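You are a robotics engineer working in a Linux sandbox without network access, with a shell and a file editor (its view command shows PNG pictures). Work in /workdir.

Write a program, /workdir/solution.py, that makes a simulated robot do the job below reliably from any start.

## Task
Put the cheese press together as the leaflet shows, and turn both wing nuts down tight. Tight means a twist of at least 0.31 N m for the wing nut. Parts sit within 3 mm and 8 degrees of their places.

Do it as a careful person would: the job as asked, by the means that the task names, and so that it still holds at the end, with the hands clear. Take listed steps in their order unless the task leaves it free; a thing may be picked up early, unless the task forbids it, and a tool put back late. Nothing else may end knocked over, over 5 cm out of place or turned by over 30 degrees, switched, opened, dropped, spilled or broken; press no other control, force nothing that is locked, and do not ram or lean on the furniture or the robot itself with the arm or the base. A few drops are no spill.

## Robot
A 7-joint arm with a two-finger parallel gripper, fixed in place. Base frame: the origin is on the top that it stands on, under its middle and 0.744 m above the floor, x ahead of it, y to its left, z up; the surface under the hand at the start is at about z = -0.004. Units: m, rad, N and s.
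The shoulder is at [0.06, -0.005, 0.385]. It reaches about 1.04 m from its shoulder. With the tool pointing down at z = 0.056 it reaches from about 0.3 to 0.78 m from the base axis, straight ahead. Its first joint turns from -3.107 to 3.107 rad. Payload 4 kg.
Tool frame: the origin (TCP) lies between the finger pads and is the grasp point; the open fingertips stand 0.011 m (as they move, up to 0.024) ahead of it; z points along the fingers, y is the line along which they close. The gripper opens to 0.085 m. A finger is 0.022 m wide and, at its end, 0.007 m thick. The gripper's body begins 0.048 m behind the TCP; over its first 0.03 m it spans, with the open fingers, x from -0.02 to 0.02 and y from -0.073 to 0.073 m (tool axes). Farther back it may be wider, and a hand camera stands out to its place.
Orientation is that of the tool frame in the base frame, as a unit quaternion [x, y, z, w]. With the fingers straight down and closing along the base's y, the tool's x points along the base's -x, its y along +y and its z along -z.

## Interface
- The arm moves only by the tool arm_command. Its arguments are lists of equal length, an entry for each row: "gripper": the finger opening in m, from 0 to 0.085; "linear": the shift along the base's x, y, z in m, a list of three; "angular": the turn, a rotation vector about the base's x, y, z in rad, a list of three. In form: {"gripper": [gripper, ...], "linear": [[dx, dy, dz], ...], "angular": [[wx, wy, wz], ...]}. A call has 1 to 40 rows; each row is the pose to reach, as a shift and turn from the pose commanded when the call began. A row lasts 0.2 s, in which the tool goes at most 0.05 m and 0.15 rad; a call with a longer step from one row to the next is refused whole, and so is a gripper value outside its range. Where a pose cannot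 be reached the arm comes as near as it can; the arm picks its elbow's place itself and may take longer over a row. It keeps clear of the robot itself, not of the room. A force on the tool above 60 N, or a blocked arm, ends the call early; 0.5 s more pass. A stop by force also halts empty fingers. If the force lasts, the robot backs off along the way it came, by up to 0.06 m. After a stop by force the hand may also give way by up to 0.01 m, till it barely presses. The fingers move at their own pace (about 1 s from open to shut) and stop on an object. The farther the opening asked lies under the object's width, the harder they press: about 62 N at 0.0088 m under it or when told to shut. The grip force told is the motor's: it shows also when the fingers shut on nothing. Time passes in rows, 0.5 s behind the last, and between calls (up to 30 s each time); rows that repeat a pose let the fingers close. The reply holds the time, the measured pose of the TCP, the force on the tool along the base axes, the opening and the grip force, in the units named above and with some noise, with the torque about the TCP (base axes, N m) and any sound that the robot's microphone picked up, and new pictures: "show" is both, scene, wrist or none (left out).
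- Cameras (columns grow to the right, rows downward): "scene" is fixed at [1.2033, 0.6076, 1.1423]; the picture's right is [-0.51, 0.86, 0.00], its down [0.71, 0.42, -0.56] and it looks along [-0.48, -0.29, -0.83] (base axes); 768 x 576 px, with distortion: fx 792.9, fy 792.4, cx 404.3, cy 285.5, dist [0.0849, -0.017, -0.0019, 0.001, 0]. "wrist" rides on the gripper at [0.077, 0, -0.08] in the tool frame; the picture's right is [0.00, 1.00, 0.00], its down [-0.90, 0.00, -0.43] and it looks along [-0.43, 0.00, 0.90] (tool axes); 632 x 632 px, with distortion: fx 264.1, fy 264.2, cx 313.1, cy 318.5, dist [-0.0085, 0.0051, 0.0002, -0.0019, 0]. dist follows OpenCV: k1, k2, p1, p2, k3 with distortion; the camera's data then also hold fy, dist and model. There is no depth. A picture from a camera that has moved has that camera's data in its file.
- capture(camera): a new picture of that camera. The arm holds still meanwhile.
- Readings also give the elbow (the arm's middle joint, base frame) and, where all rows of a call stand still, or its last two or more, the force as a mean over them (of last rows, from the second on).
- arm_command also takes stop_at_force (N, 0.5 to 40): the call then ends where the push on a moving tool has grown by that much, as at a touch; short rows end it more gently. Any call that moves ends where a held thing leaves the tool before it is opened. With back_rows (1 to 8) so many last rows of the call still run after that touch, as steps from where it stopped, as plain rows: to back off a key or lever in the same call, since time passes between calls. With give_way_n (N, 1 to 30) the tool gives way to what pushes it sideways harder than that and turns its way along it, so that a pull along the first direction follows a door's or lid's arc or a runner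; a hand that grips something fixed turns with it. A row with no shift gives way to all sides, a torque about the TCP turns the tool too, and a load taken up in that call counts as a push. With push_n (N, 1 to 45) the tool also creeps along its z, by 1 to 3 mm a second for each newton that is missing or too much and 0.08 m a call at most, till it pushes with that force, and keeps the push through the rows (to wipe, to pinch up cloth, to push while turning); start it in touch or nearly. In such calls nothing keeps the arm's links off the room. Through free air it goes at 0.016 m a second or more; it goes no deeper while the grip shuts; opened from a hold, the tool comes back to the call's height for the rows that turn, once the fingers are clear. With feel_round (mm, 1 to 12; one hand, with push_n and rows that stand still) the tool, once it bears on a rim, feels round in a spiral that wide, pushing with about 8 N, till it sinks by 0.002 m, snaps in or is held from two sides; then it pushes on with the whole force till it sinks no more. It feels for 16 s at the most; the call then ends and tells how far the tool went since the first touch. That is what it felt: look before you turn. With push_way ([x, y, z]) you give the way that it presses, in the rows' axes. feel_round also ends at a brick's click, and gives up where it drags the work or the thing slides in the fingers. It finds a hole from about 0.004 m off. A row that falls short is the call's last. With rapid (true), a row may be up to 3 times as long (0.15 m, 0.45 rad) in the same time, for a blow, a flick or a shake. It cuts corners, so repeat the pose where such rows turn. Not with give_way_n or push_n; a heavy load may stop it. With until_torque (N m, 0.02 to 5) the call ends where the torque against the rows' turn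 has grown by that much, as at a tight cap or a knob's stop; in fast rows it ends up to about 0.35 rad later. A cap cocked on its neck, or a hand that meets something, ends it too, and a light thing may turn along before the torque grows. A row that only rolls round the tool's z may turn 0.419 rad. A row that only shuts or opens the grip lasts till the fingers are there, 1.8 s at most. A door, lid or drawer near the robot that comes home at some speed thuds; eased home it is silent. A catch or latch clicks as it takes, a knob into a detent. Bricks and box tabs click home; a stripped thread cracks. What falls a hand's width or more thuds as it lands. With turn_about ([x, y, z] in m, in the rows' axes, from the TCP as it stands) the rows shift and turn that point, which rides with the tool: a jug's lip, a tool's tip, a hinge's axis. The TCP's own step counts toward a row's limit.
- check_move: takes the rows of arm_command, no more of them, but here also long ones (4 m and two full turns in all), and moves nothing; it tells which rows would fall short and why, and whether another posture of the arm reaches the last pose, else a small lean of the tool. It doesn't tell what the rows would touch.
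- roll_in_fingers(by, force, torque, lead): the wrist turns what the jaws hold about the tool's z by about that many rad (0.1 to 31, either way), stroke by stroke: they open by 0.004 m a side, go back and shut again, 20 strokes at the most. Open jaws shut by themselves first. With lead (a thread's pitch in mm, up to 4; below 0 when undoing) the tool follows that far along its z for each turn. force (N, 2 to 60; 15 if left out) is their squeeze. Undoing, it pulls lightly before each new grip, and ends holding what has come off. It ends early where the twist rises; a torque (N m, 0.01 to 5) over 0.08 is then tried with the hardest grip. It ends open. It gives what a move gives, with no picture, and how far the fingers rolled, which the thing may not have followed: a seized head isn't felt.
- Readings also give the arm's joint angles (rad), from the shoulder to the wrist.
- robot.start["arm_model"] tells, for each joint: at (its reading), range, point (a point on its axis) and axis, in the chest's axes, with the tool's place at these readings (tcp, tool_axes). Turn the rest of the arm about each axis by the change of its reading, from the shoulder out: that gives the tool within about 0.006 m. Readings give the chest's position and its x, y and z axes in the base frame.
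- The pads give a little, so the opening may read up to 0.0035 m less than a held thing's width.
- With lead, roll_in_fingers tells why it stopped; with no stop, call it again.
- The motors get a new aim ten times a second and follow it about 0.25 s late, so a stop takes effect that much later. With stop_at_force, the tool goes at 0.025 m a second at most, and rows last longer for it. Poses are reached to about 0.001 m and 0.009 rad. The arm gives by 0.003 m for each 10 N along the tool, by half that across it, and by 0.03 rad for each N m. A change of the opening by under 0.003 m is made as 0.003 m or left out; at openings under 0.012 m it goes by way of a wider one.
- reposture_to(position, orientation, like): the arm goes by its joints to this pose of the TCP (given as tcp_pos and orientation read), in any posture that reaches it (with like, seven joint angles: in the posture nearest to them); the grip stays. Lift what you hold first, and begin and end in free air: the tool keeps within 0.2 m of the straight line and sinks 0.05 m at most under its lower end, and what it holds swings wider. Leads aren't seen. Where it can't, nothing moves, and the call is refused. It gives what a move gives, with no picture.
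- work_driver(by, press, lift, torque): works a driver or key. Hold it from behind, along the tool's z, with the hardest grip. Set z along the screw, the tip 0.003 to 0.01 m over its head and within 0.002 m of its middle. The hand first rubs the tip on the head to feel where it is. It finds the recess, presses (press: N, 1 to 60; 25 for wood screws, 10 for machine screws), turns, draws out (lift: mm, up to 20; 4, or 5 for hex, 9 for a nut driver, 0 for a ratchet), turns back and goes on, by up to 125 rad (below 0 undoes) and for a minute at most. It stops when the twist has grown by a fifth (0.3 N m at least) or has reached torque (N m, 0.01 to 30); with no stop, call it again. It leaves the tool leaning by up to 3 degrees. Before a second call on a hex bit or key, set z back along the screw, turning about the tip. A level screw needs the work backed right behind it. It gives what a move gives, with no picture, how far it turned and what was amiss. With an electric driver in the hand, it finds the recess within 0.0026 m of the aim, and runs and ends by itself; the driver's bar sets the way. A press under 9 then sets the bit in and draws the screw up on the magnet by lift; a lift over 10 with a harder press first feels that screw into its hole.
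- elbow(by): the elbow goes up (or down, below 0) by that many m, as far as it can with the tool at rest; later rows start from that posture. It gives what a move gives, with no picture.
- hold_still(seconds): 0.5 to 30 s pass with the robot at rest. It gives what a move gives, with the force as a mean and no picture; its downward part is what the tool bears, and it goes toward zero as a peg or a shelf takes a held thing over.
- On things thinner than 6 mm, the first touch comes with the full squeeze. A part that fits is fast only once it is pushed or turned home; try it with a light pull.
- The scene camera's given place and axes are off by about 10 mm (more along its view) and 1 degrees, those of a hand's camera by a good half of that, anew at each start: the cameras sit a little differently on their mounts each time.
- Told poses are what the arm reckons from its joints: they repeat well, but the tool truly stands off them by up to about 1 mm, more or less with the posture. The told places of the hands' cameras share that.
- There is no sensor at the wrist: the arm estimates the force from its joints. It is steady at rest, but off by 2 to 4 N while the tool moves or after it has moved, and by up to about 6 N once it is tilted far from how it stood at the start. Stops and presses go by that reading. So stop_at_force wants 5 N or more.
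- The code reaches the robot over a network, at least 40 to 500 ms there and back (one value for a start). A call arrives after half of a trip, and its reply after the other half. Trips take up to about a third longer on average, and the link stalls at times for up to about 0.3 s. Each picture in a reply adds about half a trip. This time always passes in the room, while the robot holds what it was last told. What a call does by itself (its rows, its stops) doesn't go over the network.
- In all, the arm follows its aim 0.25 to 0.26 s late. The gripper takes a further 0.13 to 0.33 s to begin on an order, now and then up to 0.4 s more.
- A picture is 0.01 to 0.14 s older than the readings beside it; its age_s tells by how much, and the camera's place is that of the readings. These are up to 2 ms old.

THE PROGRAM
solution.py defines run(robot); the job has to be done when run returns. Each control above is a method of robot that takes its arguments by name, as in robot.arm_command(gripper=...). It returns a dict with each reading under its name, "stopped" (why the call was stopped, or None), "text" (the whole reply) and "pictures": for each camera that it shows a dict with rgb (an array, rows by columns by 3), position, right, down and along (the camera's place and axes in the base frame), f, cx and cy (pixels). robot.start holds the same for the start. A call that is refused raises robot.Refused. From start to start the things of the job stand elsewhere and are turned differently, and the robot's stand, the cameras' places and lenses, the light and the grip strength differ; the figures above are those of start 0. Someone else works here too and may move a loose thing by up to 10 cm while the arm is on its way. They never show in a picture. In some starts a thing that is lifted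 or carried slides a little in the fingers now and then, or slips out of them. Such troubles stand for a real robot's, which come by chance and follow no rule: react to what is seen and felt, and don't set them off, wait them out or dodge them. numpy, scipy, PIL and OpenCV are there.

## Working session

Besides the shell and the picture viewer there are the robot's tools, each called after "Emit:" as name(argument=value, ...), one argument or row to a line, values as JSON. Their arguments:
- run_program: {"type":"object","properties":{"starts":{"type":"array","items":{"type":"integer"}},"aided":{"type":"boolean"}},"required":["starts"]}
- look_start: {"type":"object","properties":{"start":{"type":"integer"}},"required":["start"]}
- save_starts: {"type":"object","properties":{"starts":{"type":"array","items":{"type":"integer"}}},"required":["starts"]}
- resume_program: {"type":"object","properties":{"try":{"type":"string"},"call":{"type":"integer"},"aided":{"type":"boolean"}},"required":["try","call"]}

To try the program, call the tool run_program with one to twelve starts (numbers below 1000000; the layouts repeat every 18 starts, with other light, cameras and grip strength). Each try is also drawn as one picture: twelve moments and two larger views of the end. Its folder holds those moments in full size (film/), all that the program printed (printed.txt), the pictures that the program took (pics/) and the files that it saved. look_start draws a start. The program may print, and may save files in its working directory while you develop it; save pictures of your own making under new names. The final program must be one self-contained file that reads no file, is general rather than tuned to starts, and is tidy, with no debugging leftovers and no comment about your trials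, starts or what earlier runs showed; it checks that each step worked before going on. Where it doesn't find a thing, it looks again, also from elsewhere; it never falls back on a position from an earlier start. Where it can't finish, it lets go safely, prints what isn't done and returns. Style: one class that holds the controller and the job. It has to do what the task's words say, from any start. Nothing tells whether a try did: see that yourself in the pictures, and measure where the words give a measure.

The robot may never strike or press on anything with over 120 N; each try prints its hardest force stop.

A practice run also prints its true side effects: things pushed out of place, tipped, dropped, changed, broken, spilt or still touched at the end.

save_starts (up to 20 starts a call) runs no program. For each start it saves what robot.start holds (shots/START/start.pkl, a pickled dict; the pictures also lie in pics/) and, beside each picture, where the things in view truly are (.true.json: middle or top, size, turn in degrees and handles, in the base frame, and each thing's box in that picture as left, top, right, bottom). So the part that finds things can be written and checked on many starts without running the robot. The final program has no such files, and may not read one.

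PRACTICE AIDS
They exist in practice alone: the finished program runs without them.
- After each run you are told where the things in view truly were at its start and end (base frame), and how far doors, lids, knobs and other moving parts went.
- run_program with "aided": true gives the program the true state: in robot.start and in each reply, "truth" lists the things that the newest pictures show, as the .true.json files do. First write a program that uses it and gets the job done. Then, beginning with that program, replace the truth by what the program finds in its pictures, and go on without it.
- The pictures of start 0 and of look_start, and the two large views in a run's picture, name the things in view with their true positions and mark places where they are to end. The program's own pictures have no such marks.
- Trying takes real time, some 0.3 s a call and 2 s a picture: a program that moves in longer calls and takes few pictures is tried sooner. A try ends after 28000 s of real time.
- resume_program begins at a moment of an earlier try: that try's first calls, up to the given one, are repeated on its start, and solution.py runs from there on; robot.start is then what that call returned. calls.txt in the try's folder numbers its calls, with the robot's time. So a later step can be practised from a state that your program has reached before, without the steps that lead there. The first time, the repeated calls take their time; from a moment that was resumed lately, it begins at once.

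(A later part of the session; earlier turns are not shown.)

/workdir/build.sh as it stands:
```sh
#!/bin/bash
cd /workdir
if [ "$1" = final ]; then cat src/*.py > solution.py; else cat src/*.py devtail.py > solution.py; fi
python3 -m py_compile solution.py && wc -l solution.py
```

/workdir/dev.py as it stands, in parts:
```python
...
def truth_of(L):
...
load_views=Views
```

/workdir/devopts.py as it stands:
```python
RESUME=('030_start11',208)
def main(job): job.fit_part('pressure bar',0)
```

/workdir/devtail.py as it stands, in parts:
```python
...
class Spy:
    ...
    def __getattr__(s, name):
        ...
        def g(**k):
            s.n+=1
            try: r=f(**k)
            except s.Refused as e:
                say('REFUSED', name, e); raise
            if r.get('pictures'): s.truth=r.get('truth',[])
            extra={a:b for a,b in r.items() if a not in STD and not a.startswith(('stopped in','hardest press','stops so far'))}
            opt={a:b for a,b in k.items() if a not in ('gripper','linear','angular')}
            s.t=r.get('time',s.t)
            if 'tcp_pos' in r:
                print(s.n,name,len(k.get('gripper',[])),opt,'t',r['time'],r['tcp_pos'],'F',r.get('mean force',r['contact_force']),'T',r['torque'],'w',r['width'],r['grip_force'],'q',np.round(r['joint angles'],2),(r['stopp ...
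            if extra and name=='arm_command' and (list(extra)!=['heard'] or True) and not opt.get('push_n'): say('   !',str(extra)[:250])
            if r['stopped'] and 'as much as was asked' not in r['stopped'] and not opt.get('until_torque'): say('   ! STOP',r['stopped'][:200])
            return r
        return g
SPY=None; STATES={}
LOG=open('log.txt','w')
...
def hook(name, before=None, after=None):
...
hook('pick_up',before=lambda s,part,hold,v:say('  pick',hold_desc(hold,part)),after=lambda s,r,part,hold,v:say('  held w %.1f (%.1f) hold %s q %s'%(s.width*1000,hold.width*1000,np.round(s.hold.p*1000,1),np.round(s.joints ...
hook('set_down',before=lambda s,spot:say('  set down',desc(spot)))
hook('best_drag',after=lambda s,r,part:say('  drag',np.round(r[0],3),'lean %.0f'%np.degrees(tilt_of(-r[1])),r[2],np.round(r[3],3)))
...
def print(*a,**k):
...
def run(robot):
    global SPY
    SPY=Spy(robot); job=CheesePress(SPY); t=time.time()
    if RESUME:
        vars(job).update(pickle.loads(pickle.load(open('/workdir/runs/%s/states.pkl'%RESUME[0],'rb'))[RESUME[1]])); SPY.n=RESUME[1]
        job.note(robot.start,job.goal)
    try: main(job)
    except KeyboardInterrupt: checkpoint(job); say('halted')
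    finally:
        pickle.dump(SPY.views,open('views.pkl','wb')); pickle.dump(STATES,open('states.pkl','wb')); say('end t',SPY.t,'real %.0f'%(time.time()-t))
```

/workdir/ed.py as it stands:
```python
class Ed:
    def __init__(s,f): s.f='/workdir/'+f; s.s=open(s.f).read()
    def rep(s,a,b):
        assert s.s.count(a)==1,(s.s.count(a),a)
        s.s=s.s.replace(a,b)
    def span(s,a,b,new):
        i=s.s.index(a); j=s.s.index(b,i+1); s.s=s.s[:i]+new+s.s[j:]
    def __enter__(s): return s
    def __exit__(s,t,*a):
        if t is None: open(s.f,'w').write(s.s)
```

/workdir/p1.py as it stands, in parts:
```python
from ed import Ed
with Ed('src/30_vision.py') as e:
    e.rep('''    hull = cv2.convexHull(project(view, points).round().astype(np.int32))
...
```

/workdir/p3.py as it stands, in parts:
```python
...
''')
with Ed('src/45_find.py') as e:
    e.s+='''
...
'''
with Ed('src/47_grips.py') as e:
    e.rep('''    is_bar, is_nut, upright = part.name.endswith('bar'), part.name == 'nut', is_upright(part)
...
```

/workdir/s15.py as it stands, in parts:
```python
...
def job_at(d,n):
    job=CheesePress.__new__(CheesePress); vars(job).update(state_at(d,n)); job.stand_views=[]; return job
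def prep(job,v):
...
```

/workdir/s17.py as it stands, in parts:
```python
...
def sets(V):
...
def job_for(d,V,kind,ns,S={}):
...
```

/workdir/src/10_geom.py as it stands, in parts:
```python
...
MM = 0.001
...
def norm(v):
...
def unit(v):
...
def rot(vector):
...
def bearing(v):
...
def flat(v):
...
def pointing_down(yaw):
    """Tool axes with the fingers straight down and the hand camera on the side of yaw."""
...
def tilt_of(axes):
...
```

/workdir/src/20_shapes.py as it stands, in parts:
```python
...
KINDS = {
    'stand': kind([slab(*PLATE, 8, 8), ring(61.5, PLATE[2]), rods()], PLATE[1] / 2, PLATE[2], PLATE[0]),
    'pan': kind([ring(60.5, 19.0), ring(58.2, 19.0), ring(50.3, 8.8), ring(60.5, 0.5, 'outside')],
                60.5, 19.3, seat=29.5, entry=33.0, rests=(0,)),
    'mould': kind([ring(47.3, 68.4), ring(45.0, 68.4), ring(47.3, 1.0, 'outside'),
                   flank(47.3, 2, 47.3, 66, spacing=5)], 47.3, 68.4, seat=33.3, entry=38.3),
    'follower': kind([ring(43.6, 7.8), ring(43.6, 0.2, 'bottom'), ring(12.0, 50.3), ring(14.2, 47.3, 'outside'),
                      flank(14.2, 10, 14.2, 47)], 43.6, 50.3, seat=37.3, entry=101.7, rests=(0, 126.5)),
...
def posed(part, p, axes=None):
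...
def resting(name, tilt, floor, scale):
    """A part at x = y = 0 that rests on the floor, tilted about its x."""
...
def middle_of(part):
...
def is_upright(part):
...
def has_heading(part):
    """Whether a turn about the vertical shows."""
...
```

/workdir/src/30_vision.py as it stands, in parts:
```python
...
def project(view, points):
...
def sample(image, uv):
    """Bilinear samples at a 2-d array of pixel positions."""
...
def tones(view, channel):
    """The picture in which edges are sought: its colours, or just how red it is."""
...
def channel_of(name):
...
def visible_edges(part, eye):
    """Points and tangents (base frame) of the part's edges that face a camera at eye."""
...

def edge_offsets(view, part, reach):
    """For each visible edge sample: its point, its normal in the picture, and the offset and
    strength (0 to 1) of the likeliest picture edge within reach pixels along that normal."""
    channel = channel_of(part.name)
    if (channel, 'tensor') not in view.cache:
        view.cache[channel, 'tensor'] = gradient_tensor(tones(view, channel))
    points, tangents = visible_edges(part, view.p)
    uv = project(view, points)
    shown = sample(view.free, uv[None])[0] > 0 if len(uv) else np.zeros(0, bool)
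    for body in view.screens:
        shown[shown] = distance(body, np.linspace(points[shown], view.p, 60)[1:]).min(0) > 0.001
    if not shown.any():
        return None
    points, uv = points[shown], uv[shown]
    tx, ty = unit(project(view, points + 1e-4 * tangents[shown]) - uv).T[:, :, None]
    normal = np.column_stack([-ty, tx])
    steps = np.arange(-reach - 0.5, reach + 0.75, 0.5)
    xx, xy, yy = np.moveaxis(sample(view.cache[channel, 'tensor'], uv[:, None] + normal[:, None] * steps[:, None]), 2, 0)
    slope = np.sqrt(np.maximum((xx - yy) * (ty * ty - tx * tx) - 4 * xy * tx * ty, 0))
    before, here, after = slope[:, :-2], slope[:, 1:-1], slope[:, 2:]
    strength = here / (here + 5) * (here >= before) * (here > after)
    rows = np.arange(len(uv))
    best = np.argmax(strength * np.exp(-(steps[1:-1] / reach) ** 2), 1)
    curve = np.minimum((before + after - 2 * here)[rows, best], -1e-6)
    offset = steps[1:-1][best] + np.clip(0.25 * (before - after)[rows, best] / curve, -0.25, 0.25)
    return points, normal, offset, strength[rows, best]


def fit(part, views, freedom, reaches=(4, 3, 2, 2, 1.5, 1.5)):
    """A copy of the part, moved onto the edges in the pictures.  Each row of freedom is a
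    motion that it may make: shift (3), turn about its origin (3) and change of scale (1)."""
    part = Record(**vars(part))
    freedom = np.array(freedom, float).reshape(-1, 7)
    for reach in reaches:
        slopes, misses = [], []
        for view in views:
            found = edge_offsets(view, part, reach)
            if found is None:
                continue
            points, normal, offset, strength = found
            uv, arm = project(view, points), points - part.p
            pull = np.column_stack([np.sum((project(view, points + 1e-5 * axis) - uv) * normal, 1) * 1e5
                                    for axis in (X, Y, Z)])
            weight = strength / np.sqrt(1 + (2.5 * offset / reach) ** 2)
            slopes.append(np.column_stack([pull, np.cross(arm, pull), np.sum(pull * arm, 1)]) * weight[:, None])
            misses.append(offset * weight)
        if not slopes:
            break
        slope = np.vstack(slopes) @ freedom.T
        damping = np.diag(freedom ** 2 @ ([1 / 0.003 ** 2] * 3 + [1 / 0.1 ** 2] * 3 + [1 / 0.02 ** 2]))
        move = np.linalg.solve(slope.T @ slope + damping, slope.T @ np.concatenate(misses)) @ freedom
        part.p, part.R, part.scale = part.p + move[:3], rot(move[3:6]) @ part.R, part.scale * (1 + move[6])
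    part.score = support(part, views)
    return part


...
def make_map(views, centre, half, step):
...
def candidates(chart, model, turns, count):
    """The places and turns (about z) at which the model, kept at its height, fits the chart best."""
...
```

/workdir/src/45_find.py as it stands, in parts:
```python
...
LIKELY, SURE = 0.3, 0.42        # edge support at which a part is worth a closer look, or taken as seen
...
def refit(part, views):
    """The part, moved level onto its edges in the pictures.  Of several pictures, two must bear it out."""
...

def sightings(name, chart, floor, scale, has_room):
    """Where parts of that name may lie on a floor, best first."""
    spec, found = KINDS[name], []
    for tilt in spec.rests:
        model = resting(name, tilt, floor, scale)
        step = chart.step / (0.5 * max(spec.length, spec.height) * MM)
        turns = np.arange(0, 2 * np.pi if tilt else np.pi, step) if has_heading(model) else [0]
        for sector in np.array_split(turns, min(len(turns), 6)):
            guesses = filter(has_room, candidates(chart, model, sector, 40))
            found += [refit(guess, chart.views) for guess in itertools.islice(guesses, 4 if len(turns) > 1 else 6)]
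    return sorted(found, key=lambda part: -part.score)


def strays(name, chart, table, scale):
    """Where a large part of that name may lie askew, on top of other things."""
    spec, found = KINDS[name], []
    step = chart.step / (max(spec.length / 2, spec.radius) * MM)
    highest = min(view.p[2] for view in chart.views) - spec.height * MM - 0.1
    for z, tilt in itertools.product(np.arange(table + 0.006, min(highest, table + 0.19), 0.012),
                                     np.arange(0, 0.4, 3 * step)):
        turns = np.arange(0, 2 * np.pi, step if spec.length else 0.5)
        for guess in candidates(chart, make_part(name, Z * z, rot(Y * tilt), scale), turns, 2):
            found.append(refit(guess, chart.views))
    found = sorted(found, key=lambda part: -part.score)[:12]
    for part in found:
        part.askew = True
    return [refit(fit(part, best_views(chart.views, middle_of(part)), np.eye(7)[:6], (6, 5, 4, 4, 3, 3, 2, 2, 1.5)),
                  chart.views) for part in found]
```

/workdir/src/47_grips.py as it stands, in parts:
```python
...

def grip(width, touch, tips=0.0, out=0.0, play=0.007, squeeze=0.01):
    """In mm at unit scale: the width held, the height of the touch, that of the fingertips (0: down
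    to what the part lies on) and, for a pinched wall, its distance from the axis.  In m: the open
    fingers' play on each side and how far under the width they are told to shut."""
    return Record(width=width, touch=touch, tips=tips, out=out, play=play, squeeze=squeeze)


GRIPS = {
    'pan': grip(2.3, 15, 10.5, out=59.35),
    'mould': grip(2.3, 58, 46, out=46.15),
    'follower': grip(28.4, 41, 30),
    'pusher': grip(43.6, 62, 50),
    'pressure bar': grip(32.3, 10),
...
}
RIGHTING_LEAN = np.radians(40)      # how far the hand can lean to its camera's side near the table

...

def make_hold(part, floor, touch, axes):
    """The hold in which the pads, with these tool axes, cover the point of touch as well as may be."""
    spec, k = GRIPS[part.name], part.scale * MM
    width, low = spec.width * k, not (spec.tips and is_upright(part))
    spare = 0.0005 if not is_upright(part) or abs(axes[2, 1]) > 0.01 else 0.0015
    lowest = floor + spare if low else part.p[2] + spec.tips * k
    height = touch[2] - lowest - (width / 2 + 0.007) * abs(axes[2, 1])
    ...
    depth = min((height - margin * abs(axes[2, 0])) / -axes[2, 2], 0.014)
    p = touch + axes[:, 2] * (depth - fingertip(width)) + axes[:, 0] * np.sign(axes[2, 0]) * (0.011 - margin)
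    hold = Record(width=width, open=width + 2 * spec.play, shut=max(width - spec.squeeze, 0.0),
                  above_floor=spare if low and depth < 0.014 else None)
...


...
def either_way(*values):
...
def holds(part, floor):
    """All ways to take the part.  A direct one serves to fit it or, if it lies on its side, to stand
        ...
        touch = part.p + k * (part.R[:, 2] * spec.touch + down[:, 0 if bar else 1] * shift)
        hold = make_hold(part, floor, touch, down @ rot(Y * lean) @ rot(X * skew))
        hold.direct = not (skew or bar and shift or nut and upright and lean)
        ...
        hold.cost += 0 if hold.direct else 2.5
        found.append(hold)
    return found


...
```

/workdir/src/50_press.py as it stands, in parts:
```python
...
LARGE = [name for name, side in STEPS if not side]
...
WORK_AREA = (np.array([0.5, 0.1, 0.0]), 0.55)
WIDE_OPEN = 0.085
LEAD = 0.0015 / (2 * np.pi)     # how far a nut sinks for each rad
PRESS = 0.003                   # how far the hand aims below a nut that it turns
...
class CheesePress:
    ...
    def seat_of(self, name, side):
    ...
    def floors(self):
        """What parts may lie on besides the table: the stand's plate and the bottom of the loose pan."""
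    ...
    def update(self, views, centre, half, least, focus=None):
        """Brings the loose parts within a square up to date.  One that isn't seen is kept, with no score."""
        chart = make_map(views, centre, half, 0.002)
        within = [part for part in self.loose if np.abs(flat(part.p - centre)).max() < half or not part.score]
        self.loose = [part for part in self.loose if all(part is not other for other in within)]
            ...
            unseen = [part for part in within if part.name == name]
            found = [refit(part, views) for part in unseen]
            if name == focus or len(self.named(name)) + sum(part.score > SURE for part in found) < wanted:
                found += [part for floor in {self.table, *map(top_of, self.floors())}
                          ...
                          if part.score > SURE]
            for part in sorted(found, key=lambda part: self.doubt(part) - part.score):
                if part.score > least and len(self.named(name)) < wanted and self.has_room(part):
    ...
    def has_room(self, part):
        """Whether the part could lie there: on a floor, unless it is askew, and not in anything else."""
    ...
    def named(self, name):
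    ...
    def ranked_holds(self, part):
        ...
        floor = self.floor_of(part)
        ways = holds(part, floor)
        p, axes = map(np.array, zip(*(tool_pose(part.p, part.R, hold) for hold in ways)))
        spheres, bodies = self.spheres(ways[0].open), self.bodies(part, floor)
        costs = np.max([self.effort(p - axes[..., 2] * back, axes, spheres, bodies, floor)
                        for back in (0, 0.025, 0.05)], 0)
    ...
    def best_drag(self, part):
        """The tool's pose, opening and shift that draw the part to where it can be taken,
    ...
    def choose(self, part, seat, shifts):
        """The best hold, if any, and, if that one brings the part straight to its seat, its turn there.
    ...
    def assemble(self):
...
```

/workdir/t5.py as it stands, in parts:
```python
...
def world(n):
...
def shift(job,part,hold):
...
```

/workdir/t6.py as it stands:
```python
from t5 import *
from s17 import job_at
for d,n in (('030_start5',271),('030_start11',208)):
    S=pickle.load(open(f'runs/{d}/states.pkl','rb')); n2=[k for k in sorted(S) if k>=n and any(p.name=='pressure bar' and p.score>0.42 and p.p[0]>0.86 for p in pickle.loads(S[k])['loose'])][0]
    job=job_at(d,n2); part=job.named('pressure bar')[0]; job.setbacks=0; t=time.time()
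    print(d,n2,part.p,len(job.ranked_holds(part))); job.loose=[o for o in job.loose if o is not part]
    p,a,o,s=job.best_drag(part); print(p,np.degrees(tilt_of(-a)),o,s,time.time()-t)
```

```bash
cd /workdir && sed -i 's/job.stand_views=\[\]; return job/job.stand_views=[]; [vars(p).setdefault("askew",False) for p in job.loose]; return job/' s15.py && sed -i 's/        job.note(robot.start,job.goal)/        job.note(robot.start,job.goal); [vars(p).setdefault("askew",False) for p in job.loose]/' devtail.py && python3 t6.py && cat > s23.py <<'E'
from s17 import *
d='030_start17'; V=load_views(d); k=0
for kind,ns in sets(V):
    if ns[0]<165 or k>4: continue
    k+=1
    job=job_for(d,V,kind,ns); vs=[prep(job,V[n]) for n in ns]; t=time.time()
    for p in job.loose: p.askew=False
    T=[o for o in truth_of([vars(v.info) for v in vs]) if o['name']=='pressure bar']
    job.decoys=[]
    job.update(vs,*((flat(np.array(T[0]['centre'])),0.13,SURE) if kind=='inspect' else (*WORK_AREA,LIKELY)),'pressure bar')
    print(kind,ns[-1],[(middle_of(p),round(np.degrees(tilt_of(p.R))),p.askew,round(p.score,2)) for p in job.named('pressure bar')],[(o['centre'],o['tilt']) for o in T],'%.0fs'%(time.time()-t))
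E
python3 s23.py
```

```text
030_start5 271 [ 0.8718 -0.0532 -0.0042] 0
[ 0.8975 -0.0569  0.0274] 29.999999999999993 0.06 [-0.0396  0.0057  0.    ] 0.09880399703979492
030_start11 208 [ 0.9305 -0.0249  0.0001] 0
[ 0.9545 -0.0299  0.032 ] 40.00000000000001 0.06 [-0.098  0.02   0.   ] 0.20657896995544434
inspect 172 [(array([0.5803, 0.4613, 0.0195]), 10, True, 0.62)] [([0.581, 0.461, 0.02], 9)] 17s
survey 190 [(array([0.5806, 0.4619, 0.0198]), 9, True, 0.62)] [([0.581, 0.461, 0.02], 9)] 64s
survey 207 [(array([0.5806, 0.462 , 0.0195]), 10, True, 0.6)] [([0.581, 0.461, 0.02], 9)] 59s
inspect 211 [(array([ 0.6765, -0.085 ,  0.0085]), 0, False, 0.33)] [([0.581, 0.461, 0.02], 9)] 7s
survey 227 [(array([0.5807, 0.462 , 0.0196]), 10, True, 0.58)] [([0.581, 0.461, 0.02], 9)] 54s
```

```bash
cd /workdir && cat > t7.py <<'E'
from t5 import *
for name,tilt in (('mould',90),('follower',126.5),('collar',90),('pressure bar',90),('top bar',90)):
    out=[]
    for yaw in np.arange(0,6.2,0.8):
        job=world(0); job.loose=[]; part=resting(name,np.radians(tilt),job.table,job.stand.scale)
        part=posed(part,rot(Z*yaw)@part.p+[0.66,0.15,0],rot(Z*yaw)@part.R); job.loose=[part]; s=''
        for i in range(4):
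            hold,turn=job.choose(part,job.seat_of(name,int(name=='collar')),i)
            if hold is None:
                job.loose=[]; p,a,o,sh=job.best_drag(part); s+='drag z%.3f l%.0f %s'%(p[2]-job.table,np.degrees(tilt_of(-a)),sh.round(3)); break
            if turn is not None: break
            try: part,x=shift(job,part,hold); s+=x[:8]+x[x.index(']')+1:]
            except RuntimeError as e: s+=str(e); break
        out.append(s)
    print(name,' | '.join(out))
E
python3 t7.py; python3 t5.py 0 3 | cut -c1-700
```

```text
mould L0 S0 r1 t90; L50 S0 r t0;  | L0 S0 r- t90; L50 S0 r t0;  | L0 S0 r- t90; L50 S0 r t0;  | L0 S-0 r t90; L50 S0 r t0;  | L0 S-0 r t90; L50 S0 r t0;  | L0 S0 r- t90; L50 S0 r t0;  | L0 S0 r- t90; L50 S0 r t0;  | L0 S0 r0 t90; L50 S0 r t0; 
follower L0 S-0 r t126; L65 S0 r t21;  | L-0 S0 r t126; L65 S0 r t21;  | L-0 S-0  t126; L65 S0 r t21;  | L-0 S0 r t126; L65 S-0  t21;  | L0 S0 r1 t126; L65 S-0  t21;  | L-0 S-0  t126; L65 S0 r t21;  | L0 S-0 r t126; L65 S0 r t21;  | L-0 S0 r t126; L65 S0 r t21; 
collar L30 S0 r t20;  | L0 S0 r- t90; L50 S0 r t0;  | L0 S0 r- t90; L50 S0 r t0;  | L0 S-0 r t90; L50 S0 r t0;  | L-30 S-0 t20;  | L0 S0 r- t90; L50 S0 r t0;  | L30 S0 r t20;  | L30 S0 r t20; 
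0 6s collar L0 S0 r0.3->[0.55 0.1 ] t0;  | pan L0 S0 r-0.0 c0.2/0.7 | mould L0 S0 r-0.0 c0.2/0.3 | follo L8 S0 r-0.8 c0.6/0.8 | pushe L16 S0 r0.1 c0.8/0.9 | press L24 S13 r1.3->[0.65 0.35] t0; L0 S0 r-0.5 c0.2/1.0 | sprin L0 S0 r-0.2 c0.2/0.7 | sprin L8 S0 r-0.1 c0.6/0.7 | top b L8 S0 r-0.2 c0.5/0.2 | colla L0 S0 r-1.2 c0.3/0.8 | colla L0 S0 r1.5 c0.5/0.8 | nut L0 S4 r1.2->[0.7  0.23] t0; L0 S0 r-1.5 c0.3/-4.3 | nut L0 S0 r1.4 c0.3/-4.2
3 7s collar L0 S0 r0.3->[ 0.42 -0.07] t0;  | pan L0 S0 r-0.1 c0.2/0.7 | mould L0 S0 r-0.1 c0.2/0.3 | follo L0 S0 r-0.3 c0.3/0.7 | pushe L0 S0 r-0.2 c0.3/0.8 | press L0 S4 r1.6->[ 0.65 -0.02] t0; L0 S0 r0.4 c0.2/1.0 | sprin L0 S0 r0.2 c0.2/0.9 | sprin L0 S0 r-1.2 c0.3/0.7 | top b L0 S0 r0.3 c0.2/0.2 | colla L0 S0 r0.2 c0.3/0.8 | colla L0 S0 r0.2 c0.5/0.8 | nut L-0 S-0 r-1.5->[0.7  0.18] t119; L65 S0 r-1.5->[0.62 0.15] t14; L0 S0 r1.3 c0.3/-4.4 | nut L0 S0 r1.5 c0.3/-4.2Traceback (most recent call last):
  File "/workdir/t7.py", line 8, in <module>
    hold,turn=job.choose(part,job.seat_of(name,int(name=='collar')),i)
              ~~~~~~~~~~^^^^^^^^^^^^^^^^^^^^^^^^^^^^^^^^^^^^^^^^^^^^^^
  File "/workdir/src/50_press.py", line 690, in choose
    for cost, hold in self.ranked_holds(part):
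                      ~~~~~~~~~~~~~~~~~^^^^^^
  File "/workdir/src/50_press.py", line 339, in ranked_holds
    p, axes = map(np.array, zip(*(tool_pose(part.p, part.R, hold) for hold in ways)))
    ^^^^^^^
ValueError: not enough values to unpack (expected 2, got 0)
```

```bash
cd /workdir && cat > p4.py <<'E'
from ed import Ed
with Ed('src/47_grips.py') as e:
    e.rep('''def make_hold(part, floor, touch, axes):''','''def make_hold(part, spec, floor, touch, axes):''')
    e.rep('''    spec, k = GRIPS[part.name], part.scale * MM
    width, low''','''    k = part.scale * MM
    width, low''')
    e.rep("open=width + 2 * spec.play, shut=max(width - spec.squeeze, 0.0),","open=min(width + 2 * spec.play, WIDE_OPEN), shut=max(width - spec.squeeze, 0.0),")
    e.rep("RIGHTING_LEAN = ","WIDE_OPEN = 0.085\nRIGHTING_LEAN = ")
    e.rep("make_hold(part, floor, touch, down","make_hold(part, spec, floor, touch, down")
    e.rep('''        found.append(hold)
    return found
''','''        if hold.direct or not spec.out:
            found.append(hold)
    return found + ([] if upright or part.name not in ('mould', 'spring', 'collar') else holds_by_the_ends(part, floor))


def holds_by_the_ends(part, floor):
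    """Further ways to move a round part that lies on its side."""
    shape, found = KINDS[part.name], []
    touch = middle_of(part) + Z * max(shape.radius * part.scale * MM - 0.009, 0)
    for yaw, lean in itertools.product((0, np.pi), np.radians(either_way(15, 30))):
        axes = pointing_down(bearing(part.R[:, 0]) + yaw) @ rot(Y * lean)
        found.append(make_hold(part, grip(shape.height, 0, squeeze=0.006), floor, touch, axes))
        found[-1].direct, found[-1].cost = False, 4 + 2 * abs(lean)
    return found
''')
with Ed('src/50_press.py') as e:
    e.rep("WIDE_OPEN = 0.085\n","")
    e.rep('''        ways = holds(part, floor)
''','''        ways = holds(part, floor)
        if not ways:
            return []
''')
with Ed('devtail.py') as e:
    e.rep('''            s.n+=1
''','''            s.n+=1; dropped=False
            if name=='arm_command' and DROP.get('at') and JOB[0].held:
                row=max(0,int((DROP['at']-s.t)/0.2))
                if row<len(k['gripper']):
                    k={a:(b[:row+1]+[b[row]]*2)[:40] for a,b in k.items() if a in ('gripper','linear','angular')}
                    k['gripper'][max(row-1,0):]=[min(0.085,JOB[0].width+0.012)]*len(k['gripper'][max(row-1,0):]); DROP['at']=None; dropped=True
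''')
    e.rep('''            if r.get('pictures'): s.truth''','''            if dropped: r['stopped']='dev drop'
            if r.get('pictures'): s.truth''')
    e.rep("SPY=None; STATES={}","SPY=None; STATES={}; DROP={'p':0}; JOB=[]; RNG=np.random.default_rng()\ndef arm_drop(s,r,*a): DROP['at']=SPY.t+RNG.uniform(0.5,8) if RNG.random()<DROP['p'] else None")
    e.rep("hook('set_down'","hook('pick_up',after=arm_drop)\nhook('let_go',before=lambda s:DROP.update(at=None))\nhook('set_down'")
    e.rep("t=time.time()\n","t=time.time(); JOB.append(job)\n")
E
python3 p4.py && cat > devopts.py <<'E'
DROP['p']=0.22
def main(job): job.assemble()
E
./build.sh && python3 t7.py | cut -c1-600
```

```text
1815 solution.py
mould L0 S0 r- t90; L50 S0 r t0;  | L0 S0 r0 t90; L50 S0 r t0;  | L0 S0 r1 t90; L50 S0 r t0;  | L-0 S-0  t90; L50 S0 r t0;  | L-0 S0 r t90; L50 S0 r t0;  | L0 S0 r0 t90; L50 S0 r t0;  | L50 S0 r t0;  | L-0 S0 r t90; L50 S0 r t0; 
follower L0 S-0 r t126; L65 S0 r t21;  | L-0 S0 r t126; L65 S0 r t21;  | L-0 S-0  t126; L65 S0 r t21;  | L-0 S0 r t126; L65 S-0  t21;  | L0 S0 r1 t126; L65 S-0  t21;  | L-0 S-0  t126; L65 S0 r t21;  | L0 S-0 r t126; L65 S0 r t21;  | L-0 S0 r t126; L65 S0 r t21; 
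collar L30 S0 r t20;  | L0 S0 r- t90; L50 S0 r t0;  | L0 S0 r- t90; L50 S0 r t0;  | L0 S-0 r t90; L50 S0 r t0;  | L-30 S-0 t20;  | L0 S0 r- t90; L50 S0 r t0;  | L30 S0 r t20;  | L30 S0 r t20; 
pressure bar drag z0.044 l0 [-0.    -0.04   0.012] | drag z0.044 l0 [-0.029  0.028  0.012] | drag z0.044 l0 [-0.04  -0.001  0.012] | drag z0.044 l0 [0.027 0.029 0.012] | drag z0.044 l0 [ 0.002 -0.04   0.012] | drag z0.044 l0 [-0.03   0.026  0.012] | drag z0.044 l0 [-0.04  -0.003  0.012] | drag z0.044 l0 [0.025 0.031 0.012]
top bar drag z0.036 l0 [-0.    -0.04   0.012] | drag z0.036 l0 [-0.029  0.028  0.012] | drag z0.036 l0 [-0.04  -0.001  0.012] | drag z0.036 l0 [0.027 0.029 0.012] | drag z0.036 l0 [ 0.002 -0.04   0.012] | drag z0.036 l0 [-0.03   0.026  0.012] | drag z0.036 l0 [-0.04  -0.003  0.012] | drag z0.036 l0 [0.025 0.031 0.012]
```

```bash
cd /workdir && cat > p5.py <<'E'
from ed import Ed
with Ed('src/47_grips.py') as e:
    e.rep("play=0.007, squeeze=0.01):","play=0.007, squeeze=0.01, access=180):")
    e.rep('''they are told to shut."""''','''they are told to shut.  In degrees:
    how far off the part's axis the fingers can get at it."""''')
    e.rep("squeeze=squeeze)\n","squeeze=squeeze, access=access)\n")
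    e.rep("grip(2.3, 58, 46, out=46.15)","grip(2.3, 58, 46, out=46.15, access=50)")
    e.rep("grip(28.4, 41, 30)","grip(28.4, 41, 30, access=100)")
    e.rep("if hold.direct or not spec.out:","if np.degrees(tilt_of(-hold.R)) <= spec.access:")
E
python3 p5.py && ./build.sh && python3 t7.py | head -2| cut -c1-300
```

```text
1816 solution.py
mould L0 S0 r- t90; L50 S0 r t0;  | L0 S0 r0 t90; L50 S0 r t0;  | L0 S0 r1 t90; L50 S0 r t0;  | L-0 S-0  t90; L50 S0 r t0;  | L-0 S0 r t90; L50 S0 r t0;  | L0 S0 r0 t90; L50 S0 r t0;  | L50 S0 r t0;  | L-0 S0 r t90; L50 S0 r t0; 
follower L30 S-0  t126; L65 S0 r t21;  | L-30 S-8 t126; L65 S0 r t21;  | drag z0.032 l0 [-0.14  -0.004  0.   ] | drag z0.032 l0 [-0.054 -0.059  0.   ] | L-30 S0  t126; L65 S-0  t21;  | L30 S12  t126; L65 S0 r t21;  | L30 S-3  t126; L65 S0 r t21;  | L30 S-3  t126; L65 S0 r t21; 
```

Emit:
run_program(
  starts=[19,20,21,22,24,25,26,34,30,33],
  aided=true,
)

```text
start 19: the simulator could not run this start; take another

start 20: the simulator could not run this start; take another

start 21: the simulator could not run this start; take another

start 22: the simulator could not run this start; take another

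start 24: the simulator could not run this start; take another

start 25: the simulator could not run this start; take another

start 26: the simulator could not run this start; take another

start 34: the simulator could not run this start; take another

start 30: the simulator could not run this start; take another

start 33: the simulator could not run this start; take another
```

```bash
cd /workdir; ls runs | tail -12; df -h /workdir /tmp | cat; free -m; du -sh runs; ls runs/033* 2>/dev/null | head -20
```

```text
031_start8
032_start11
033_start19
033_start20
033_start21
033_start22
033_start24
033_start25
033_start26
033_start30
033_start33
033_start34
Filesystem      Size  Used Avail Use% Mounted on
/dev/vda        252G  6.4G   75G   8% /
/dev/vda        252G  6.4G   75G   8% /
               total        used        free      shared  buff/cache   available
Mem:            3984         309        3734          13         129        3675
Swap:              0           0           0
5.0G	runs
runs/033_start19:
dev_calls.txt
log.txt
pics
printed.txt
solution.py
v0004.png
v0006.png
v0008.png
v0010.png
v0012.png
v0014.png
v0016.png
v0018.png
v0020.png
v0022.png
v0024.png
v0026.png
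v0028.png
v0030.png
```

```bash
cd /workdir && for d in runs/033*; do echo $d $(tail -1 $d/dev_calls.txt | cut -c1-60) '|' $(tail -1 $d/log.txt | cut -c1-80) '|' $(tail -2 $d/printed.txt| cut -c1-200) $(stat -c %y $d/dev_calls.txt $d/solution.py | cut -c12-19); done; dmesg 2>/dev/null | tail -8 | cut -c1-200; ps aux --sort=-rss | head -5 | cut -c1-160; uptime
```

```text
runs/033_start19 29 arm_command 9 {} t 56.3 [0.6601, -0.1536, 0.3296] F [0.2, | | 13:22:48 13:21:59
runs/033_start20 30 arm_command 9 {} t 58.8 [0.6609, -0.1532, 0.3299] F [2.2, | | 13:22:52 13:22:01
runs/033_start21 29 arm_command 9 {} t 57.0 [0.6608, -0.1538, 0.3301] F [-1.5 | | 13:23:20 13:22:30
runs/033_start22 29 arm_command 9 {} t 62.0 [0.661, -0.1534, 0.3297] F [2.3, | | 13:22:16 13:21:24
runs/033_start24 29 arm_command 9 {} t 58.8 [0.6604, -0.1535, 0.3304] F [0.1, | | 13:22:16 13:21:25
runs/033_start25 30 arm_command 9 {} t 71.3 [0.6604, -0.1538, 0.3302] F [0.1, | | 13:22:54 13:21:58
runs/033_start26 30 arm_command 9 {} t 57.7 [0.6603, -0.1533, 0.3298] F [1.0, | | 13:22:43 13:21:54
runs/033_start30 29 arm_command 9 {} t 56.4 [0.6605, -0.154, 0.3302] F [1.1, | | 13:23:20 13:22:30
runs/033_start33 30 arm_command 9 {} t 66.2 [0.6604, -0.1535, 0.3303] F [0.2, | | 13:22:14 13:21:21
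runs/033_start34 29 arm_command 9 {} t 55.0 [0.66, -0.1534, 0.3299] F [1.8, - | | 13:22:15 13:21:28
USER       PID %CPU %MEM    VSZ   RSS TTY      STAT START   TIME COMMAND
root         1  0.3  0.3  66020 13756 ?        S<Ll 07:06   1:32 /process_api --firecracker-init --addr 0.0.0.0:2024 --max-ws-buffer-size 32768 --block-local-co
agent     9982  0.0  0.1   7112  4236 ?        R    13:34   0:00 ps aux --sort=-rss
agent      765  0.0  0.0   6012  3496 ?        Ss   07:06   0:02 bash /dev/fd/3
 13:34:15 up  6:28,  0 users,  load average: 19.20, 24.36, 14.54
```

```bash
cd /workdir && cat > p6.py <<'E'
from ed import Ed
with Ed('src/45_find.py') as e:
    e.span("def sightings(","def strays(",'''def sightings(model, chart, has_room):
    """Where parts may lie that rest like the model."""
    spec, found = KINDS[model.name], []
    step = chart.step / (0.5 * max(spec.length, spec.height, 2 * spec.radius) * MM)
    turns = np.arange(0, np.pi if is_upright(model) else 2 * np.pi, step) if has_heading(model) else [0]
    for sector in np.array_split(turns, min(len(turns), 6)):
        guesses = filter(has_room, candidates(chart, model, sector, 40))
        found += [refit(guess, chart.views) for guess in itertools.islice(guesses, 3 if len(turns) > 1 else 6)]
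    return found


def count_sure(parts):
    """At how many different places these parts are surely seen."""
    places = [middle_of(part) for part in parts if part.score > SURE]
    return sum(all(norm(place - other) > 0.015 for other in places[:i]) for i, place in enumerate(places))


''')
with Ed('src/50_press.py') as e:
    e.rep("        chart = make_map(views, centre, half, 0.002)\n","        fine, coarse = (make_map(views, centre, half, step) for step in (0.002, 0.004))\n")
    e.span("            if name == focus or len(self.named","            for part in sorted(found",'''            is_close_look = name == focus and least == SURE
            for floor, tilt in itertools.product([self.table, *map(top_of, self.floors())], KINDS[name].rests):
                if is_close_look or len(self.named(name)) + count_sure(found) < wanted:
                    found += sightings(resting(name, tilt, floor, self.stand.scale),
                                       coarse if name in LARGE and not is_close_look else fine, self.has_room)
            if name == focus and name in LARGE and not count_sure(found + self.named(name)):
                found += [part for part in strays(name, coarse, self.table, self.stand.scale) if part.score > SURE]
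''')
    e.rep("            found = [refit(part, views) for part in unseen]\n","            found = [part for part in (refit(part, views) for part in unseen) if self.has_room(part)]\n")
E
python3 p6.py && ./build.sh && for d in 030_start17 030_start9 030_start13 028_start2; do python3 prof3.py $d 2>&1 | tail -2| cut -c1-250; done; rm -rf runs/033_* runs/00[3-9]_*/pics runs/01*/pics runs/02*/pics runs/030*/pics
```

```text
1821 solution.py
end 22.7s cpu peak 474 MB
[('pan', 0.5, 0), ('mou', 0.45, 0), ('fol', 0.6, 0), ('pus', 0.56, 0), ('pre', 0.62, 0), ('top', 0.56, 0), ('spr', 0.47, 0), ('spr', 0.4, 0), ('nut', 0.46, 0), ('nut', 0.41, 0), ('col', 0.61, 0), ('col', 0.57, 0)]
end 15.9s cpu peak 428 MB
[('pan', 0.55, 0), ('mou', 0.6, 0), ('fol', 0.62, 0), ('pus', 0.57, 0), ('pre', 0.59, 0), ('top', 0.65, 0), ('spr', 0.63, 0), ('spr', 0.59, 0), ('nut', 0.49, 0), ('nut', 0.47, 119), ('col', 0.7, 0), ('col', 0.56, 0)]
end 17.1s cpu peak 431 MB
[('pan', 0.51, 0), ('mou', 0.54, 0), ('fol', 0.62, 0), ('pus', 0.53, 0), ('pre', 0.55, 0), ('top', 0.6, 0), ('spr', 0.65, 0), ('spr', 0.6, 0), ('nut', 0.51, 119), ('nut', 0.44, 119), ('col', 0.56, 0), ('col', 0.52, 0)]
end 13.9s cpu peak 413 MB
[('pan', 0.56, 0), ('mou', 0.56, 0), ('fol', 0.63, 0), ('pus', 0.5, 0), ('pre', 0.7, 0), ('top', 0.69, 0), ('spr', 0.72, 0), ('spr', 0.59, 0), ('nut', 0.51, 97), ('nut', 0.48, 0), ('col', 0.67, 0), ('col', 0.43, 90)]
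```

```bash
cd /workdir && cp src/30_vision.py /tmp/30_old.py && cat > p7.py <<'E'
from ed import Ed
with Ed('src/50_press.py') as e:
    e.rep("for floor, tilt in itertools.product([self.table, *map(top_of, self.floors())], KINDS[name].rests):","for tilt, floor in itertools.product(KINDS[name].rests, [self.table, *map(top_of, self.floors())]):")
with Ed('src/30_vision.py') as e:
    e.span("    channel = channel_of(part.name)\n    if (channel, 'tensor')","    points, tangents = visible_edges(part, view.p)","")
    e.span("    tx, ty = unit(project","    before, here, after",'''    tangent = unit(project(view, points + 1e-4 * tangents[shown]) - uv)
    normal = tangent[:, ::-1] * [-1, 1]
    steps = np.arange(-reach - 0.5, reach + 0.75, 0.5)
    slope = slope_across(tones(view, channel_of(part.name)), uv, normal, tangent, reach + 0.5)
''')
    e.rep('''def edge_offsets(''','''def slope_across(image, uv, normal, tangent, reach):
    """By how much the picture changes more along the normals than along the tangents, each half pixel."""
    line = uv[:, None] + normal[:, None] * np.arange(-reach - 1, reach + 1.25, 0.5)[:, None]
    left, middle, right = (np.atleast_3d(sample(image, line + side * tangent[:, None])) for side in (-1, 0, 1))
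    level, along = (3 * left + 10 * middle + 3 * right) / 16, (right - left)[:, 2:-2] / 2
    across = (level[:, 4:] - level[:, :-4]) / 2
    return np.sqrt(np.maximum(np.sum(across ** 2 - along ** 2, 2), 0))


def edge_offsets(''')
E
python3 p7.py && cat > s24.py <<'E'
from s17 import *
new=edge_offsets; src=open('/tmp/30_old.py').read(); exec(src[src.index('def edge_offsets'):src.index('def fit(')]); old=edge_offsets
import dev; D={}; TT=[0,0]
for d in ('030_start9','030_start13','030_start14','028_start2'):
    V=load_views(d)
    for kind,ns in sets(V)[1:20]:
        job=job_for(d,V,kind,ns); vs=[prep(job,V[n]) for n in ns]
        for p in [q for q in job.loose if norm(flat(q.p-vs[0].tool[0]))<0.12]+[job.stand]:
            R=[]
            for i,f in enumerate((old,new)):
                dev.edge_offsets=f; t=time.time(); R+=[refit(p,vs),refit(posed(p,p.p+[0.013,0.017,0]),vs)]; TT[i]+=time.time()-t
            if R[0].score>0.42: D.setdefault(p.name,[]).append((norm(R[0].p-R[2].p)*1000,R[2].score-R[0].score,R[3].score-R[1].score))
for k,v in D.items(): v=np.array(v); print(k,len(v),v.mean(0),np.abs(v).max(0))
print(TT)
E
python3 s24.py; for d in 030_start17 028_start2; do python3 prof3.py $d 2>&1 | tail -2| cut -c1-250; done
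```

```text
pan 18 [0.0197 0.0024 0.0026] [0.0553 0.0095 0.0084]
pusher 22 [0.0097 0.0009 0.0022] [0.02   0.005  0.0087]
collar 34 [0.0149 0.0009 0.0043] [0.0312 0.0129 0.0159]
stand 18 [ 0.024  -0.      0.0027] [0.0894 0.0065 0.0092]
mould 4 [0.0084 0.0004 0.0034] [0.0107 0.004  0.0069]
pressure bar 8 [0.017  0.0003 0.0052] [0.0353 0.0063 0.0143]
follower 6 [ 0.0082 -0.0009  0.0042] [0.0125 0.0044 0.0062]
nut 40 [0.0302 0.0076 0.0045] [0.0818 0.0226 0.0206]
spring 28 [0.0137 0.0007 0.0049] [0.0388 0.0099 0.0248]
top bar 5 [ 0.0148 -0.0017  0.0031] [0.0424 0.0057 0.0099]
[17.233808755874634, 16.02188491821289]
end 22.5s cpu peak 357 MB
[('pan', 0.5, 0), ('mou', 0.45, 0), ('fol', 0.6, 0), ('pus', 0.56, 0), ('pre', 0.63, 0), ('top', 0.55, 0), ('spr', 0.47, 0), ('spr', 0.4, 0), ('nut', 0.46, 0), ('nut', 0.41, 0), ('col', 0.61, 0), ('col', 0.57, 0)]
end 15.4s cpu peak 313 MB
[('pan', 0.58, 0), ('mou', 0.57, 0), ('fol', 0.63, 0), ('pus', 0.49, 0), ('pre', 0.69, 0), ('top', 0.69, 0), ('spr', 0.72, 0), ('spr', 0.58, 0), ('nut', 0.53, 97), ('nut', 0.49, 0), ('col', 0.66, 0), ('col', 0.62, 0)]
```

```bash
cd /workdir && ./build.sh && cat devopts.py
```

```text
1826 solution.py
DROP['p']=0.22
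def main(job): job.assemble()
```

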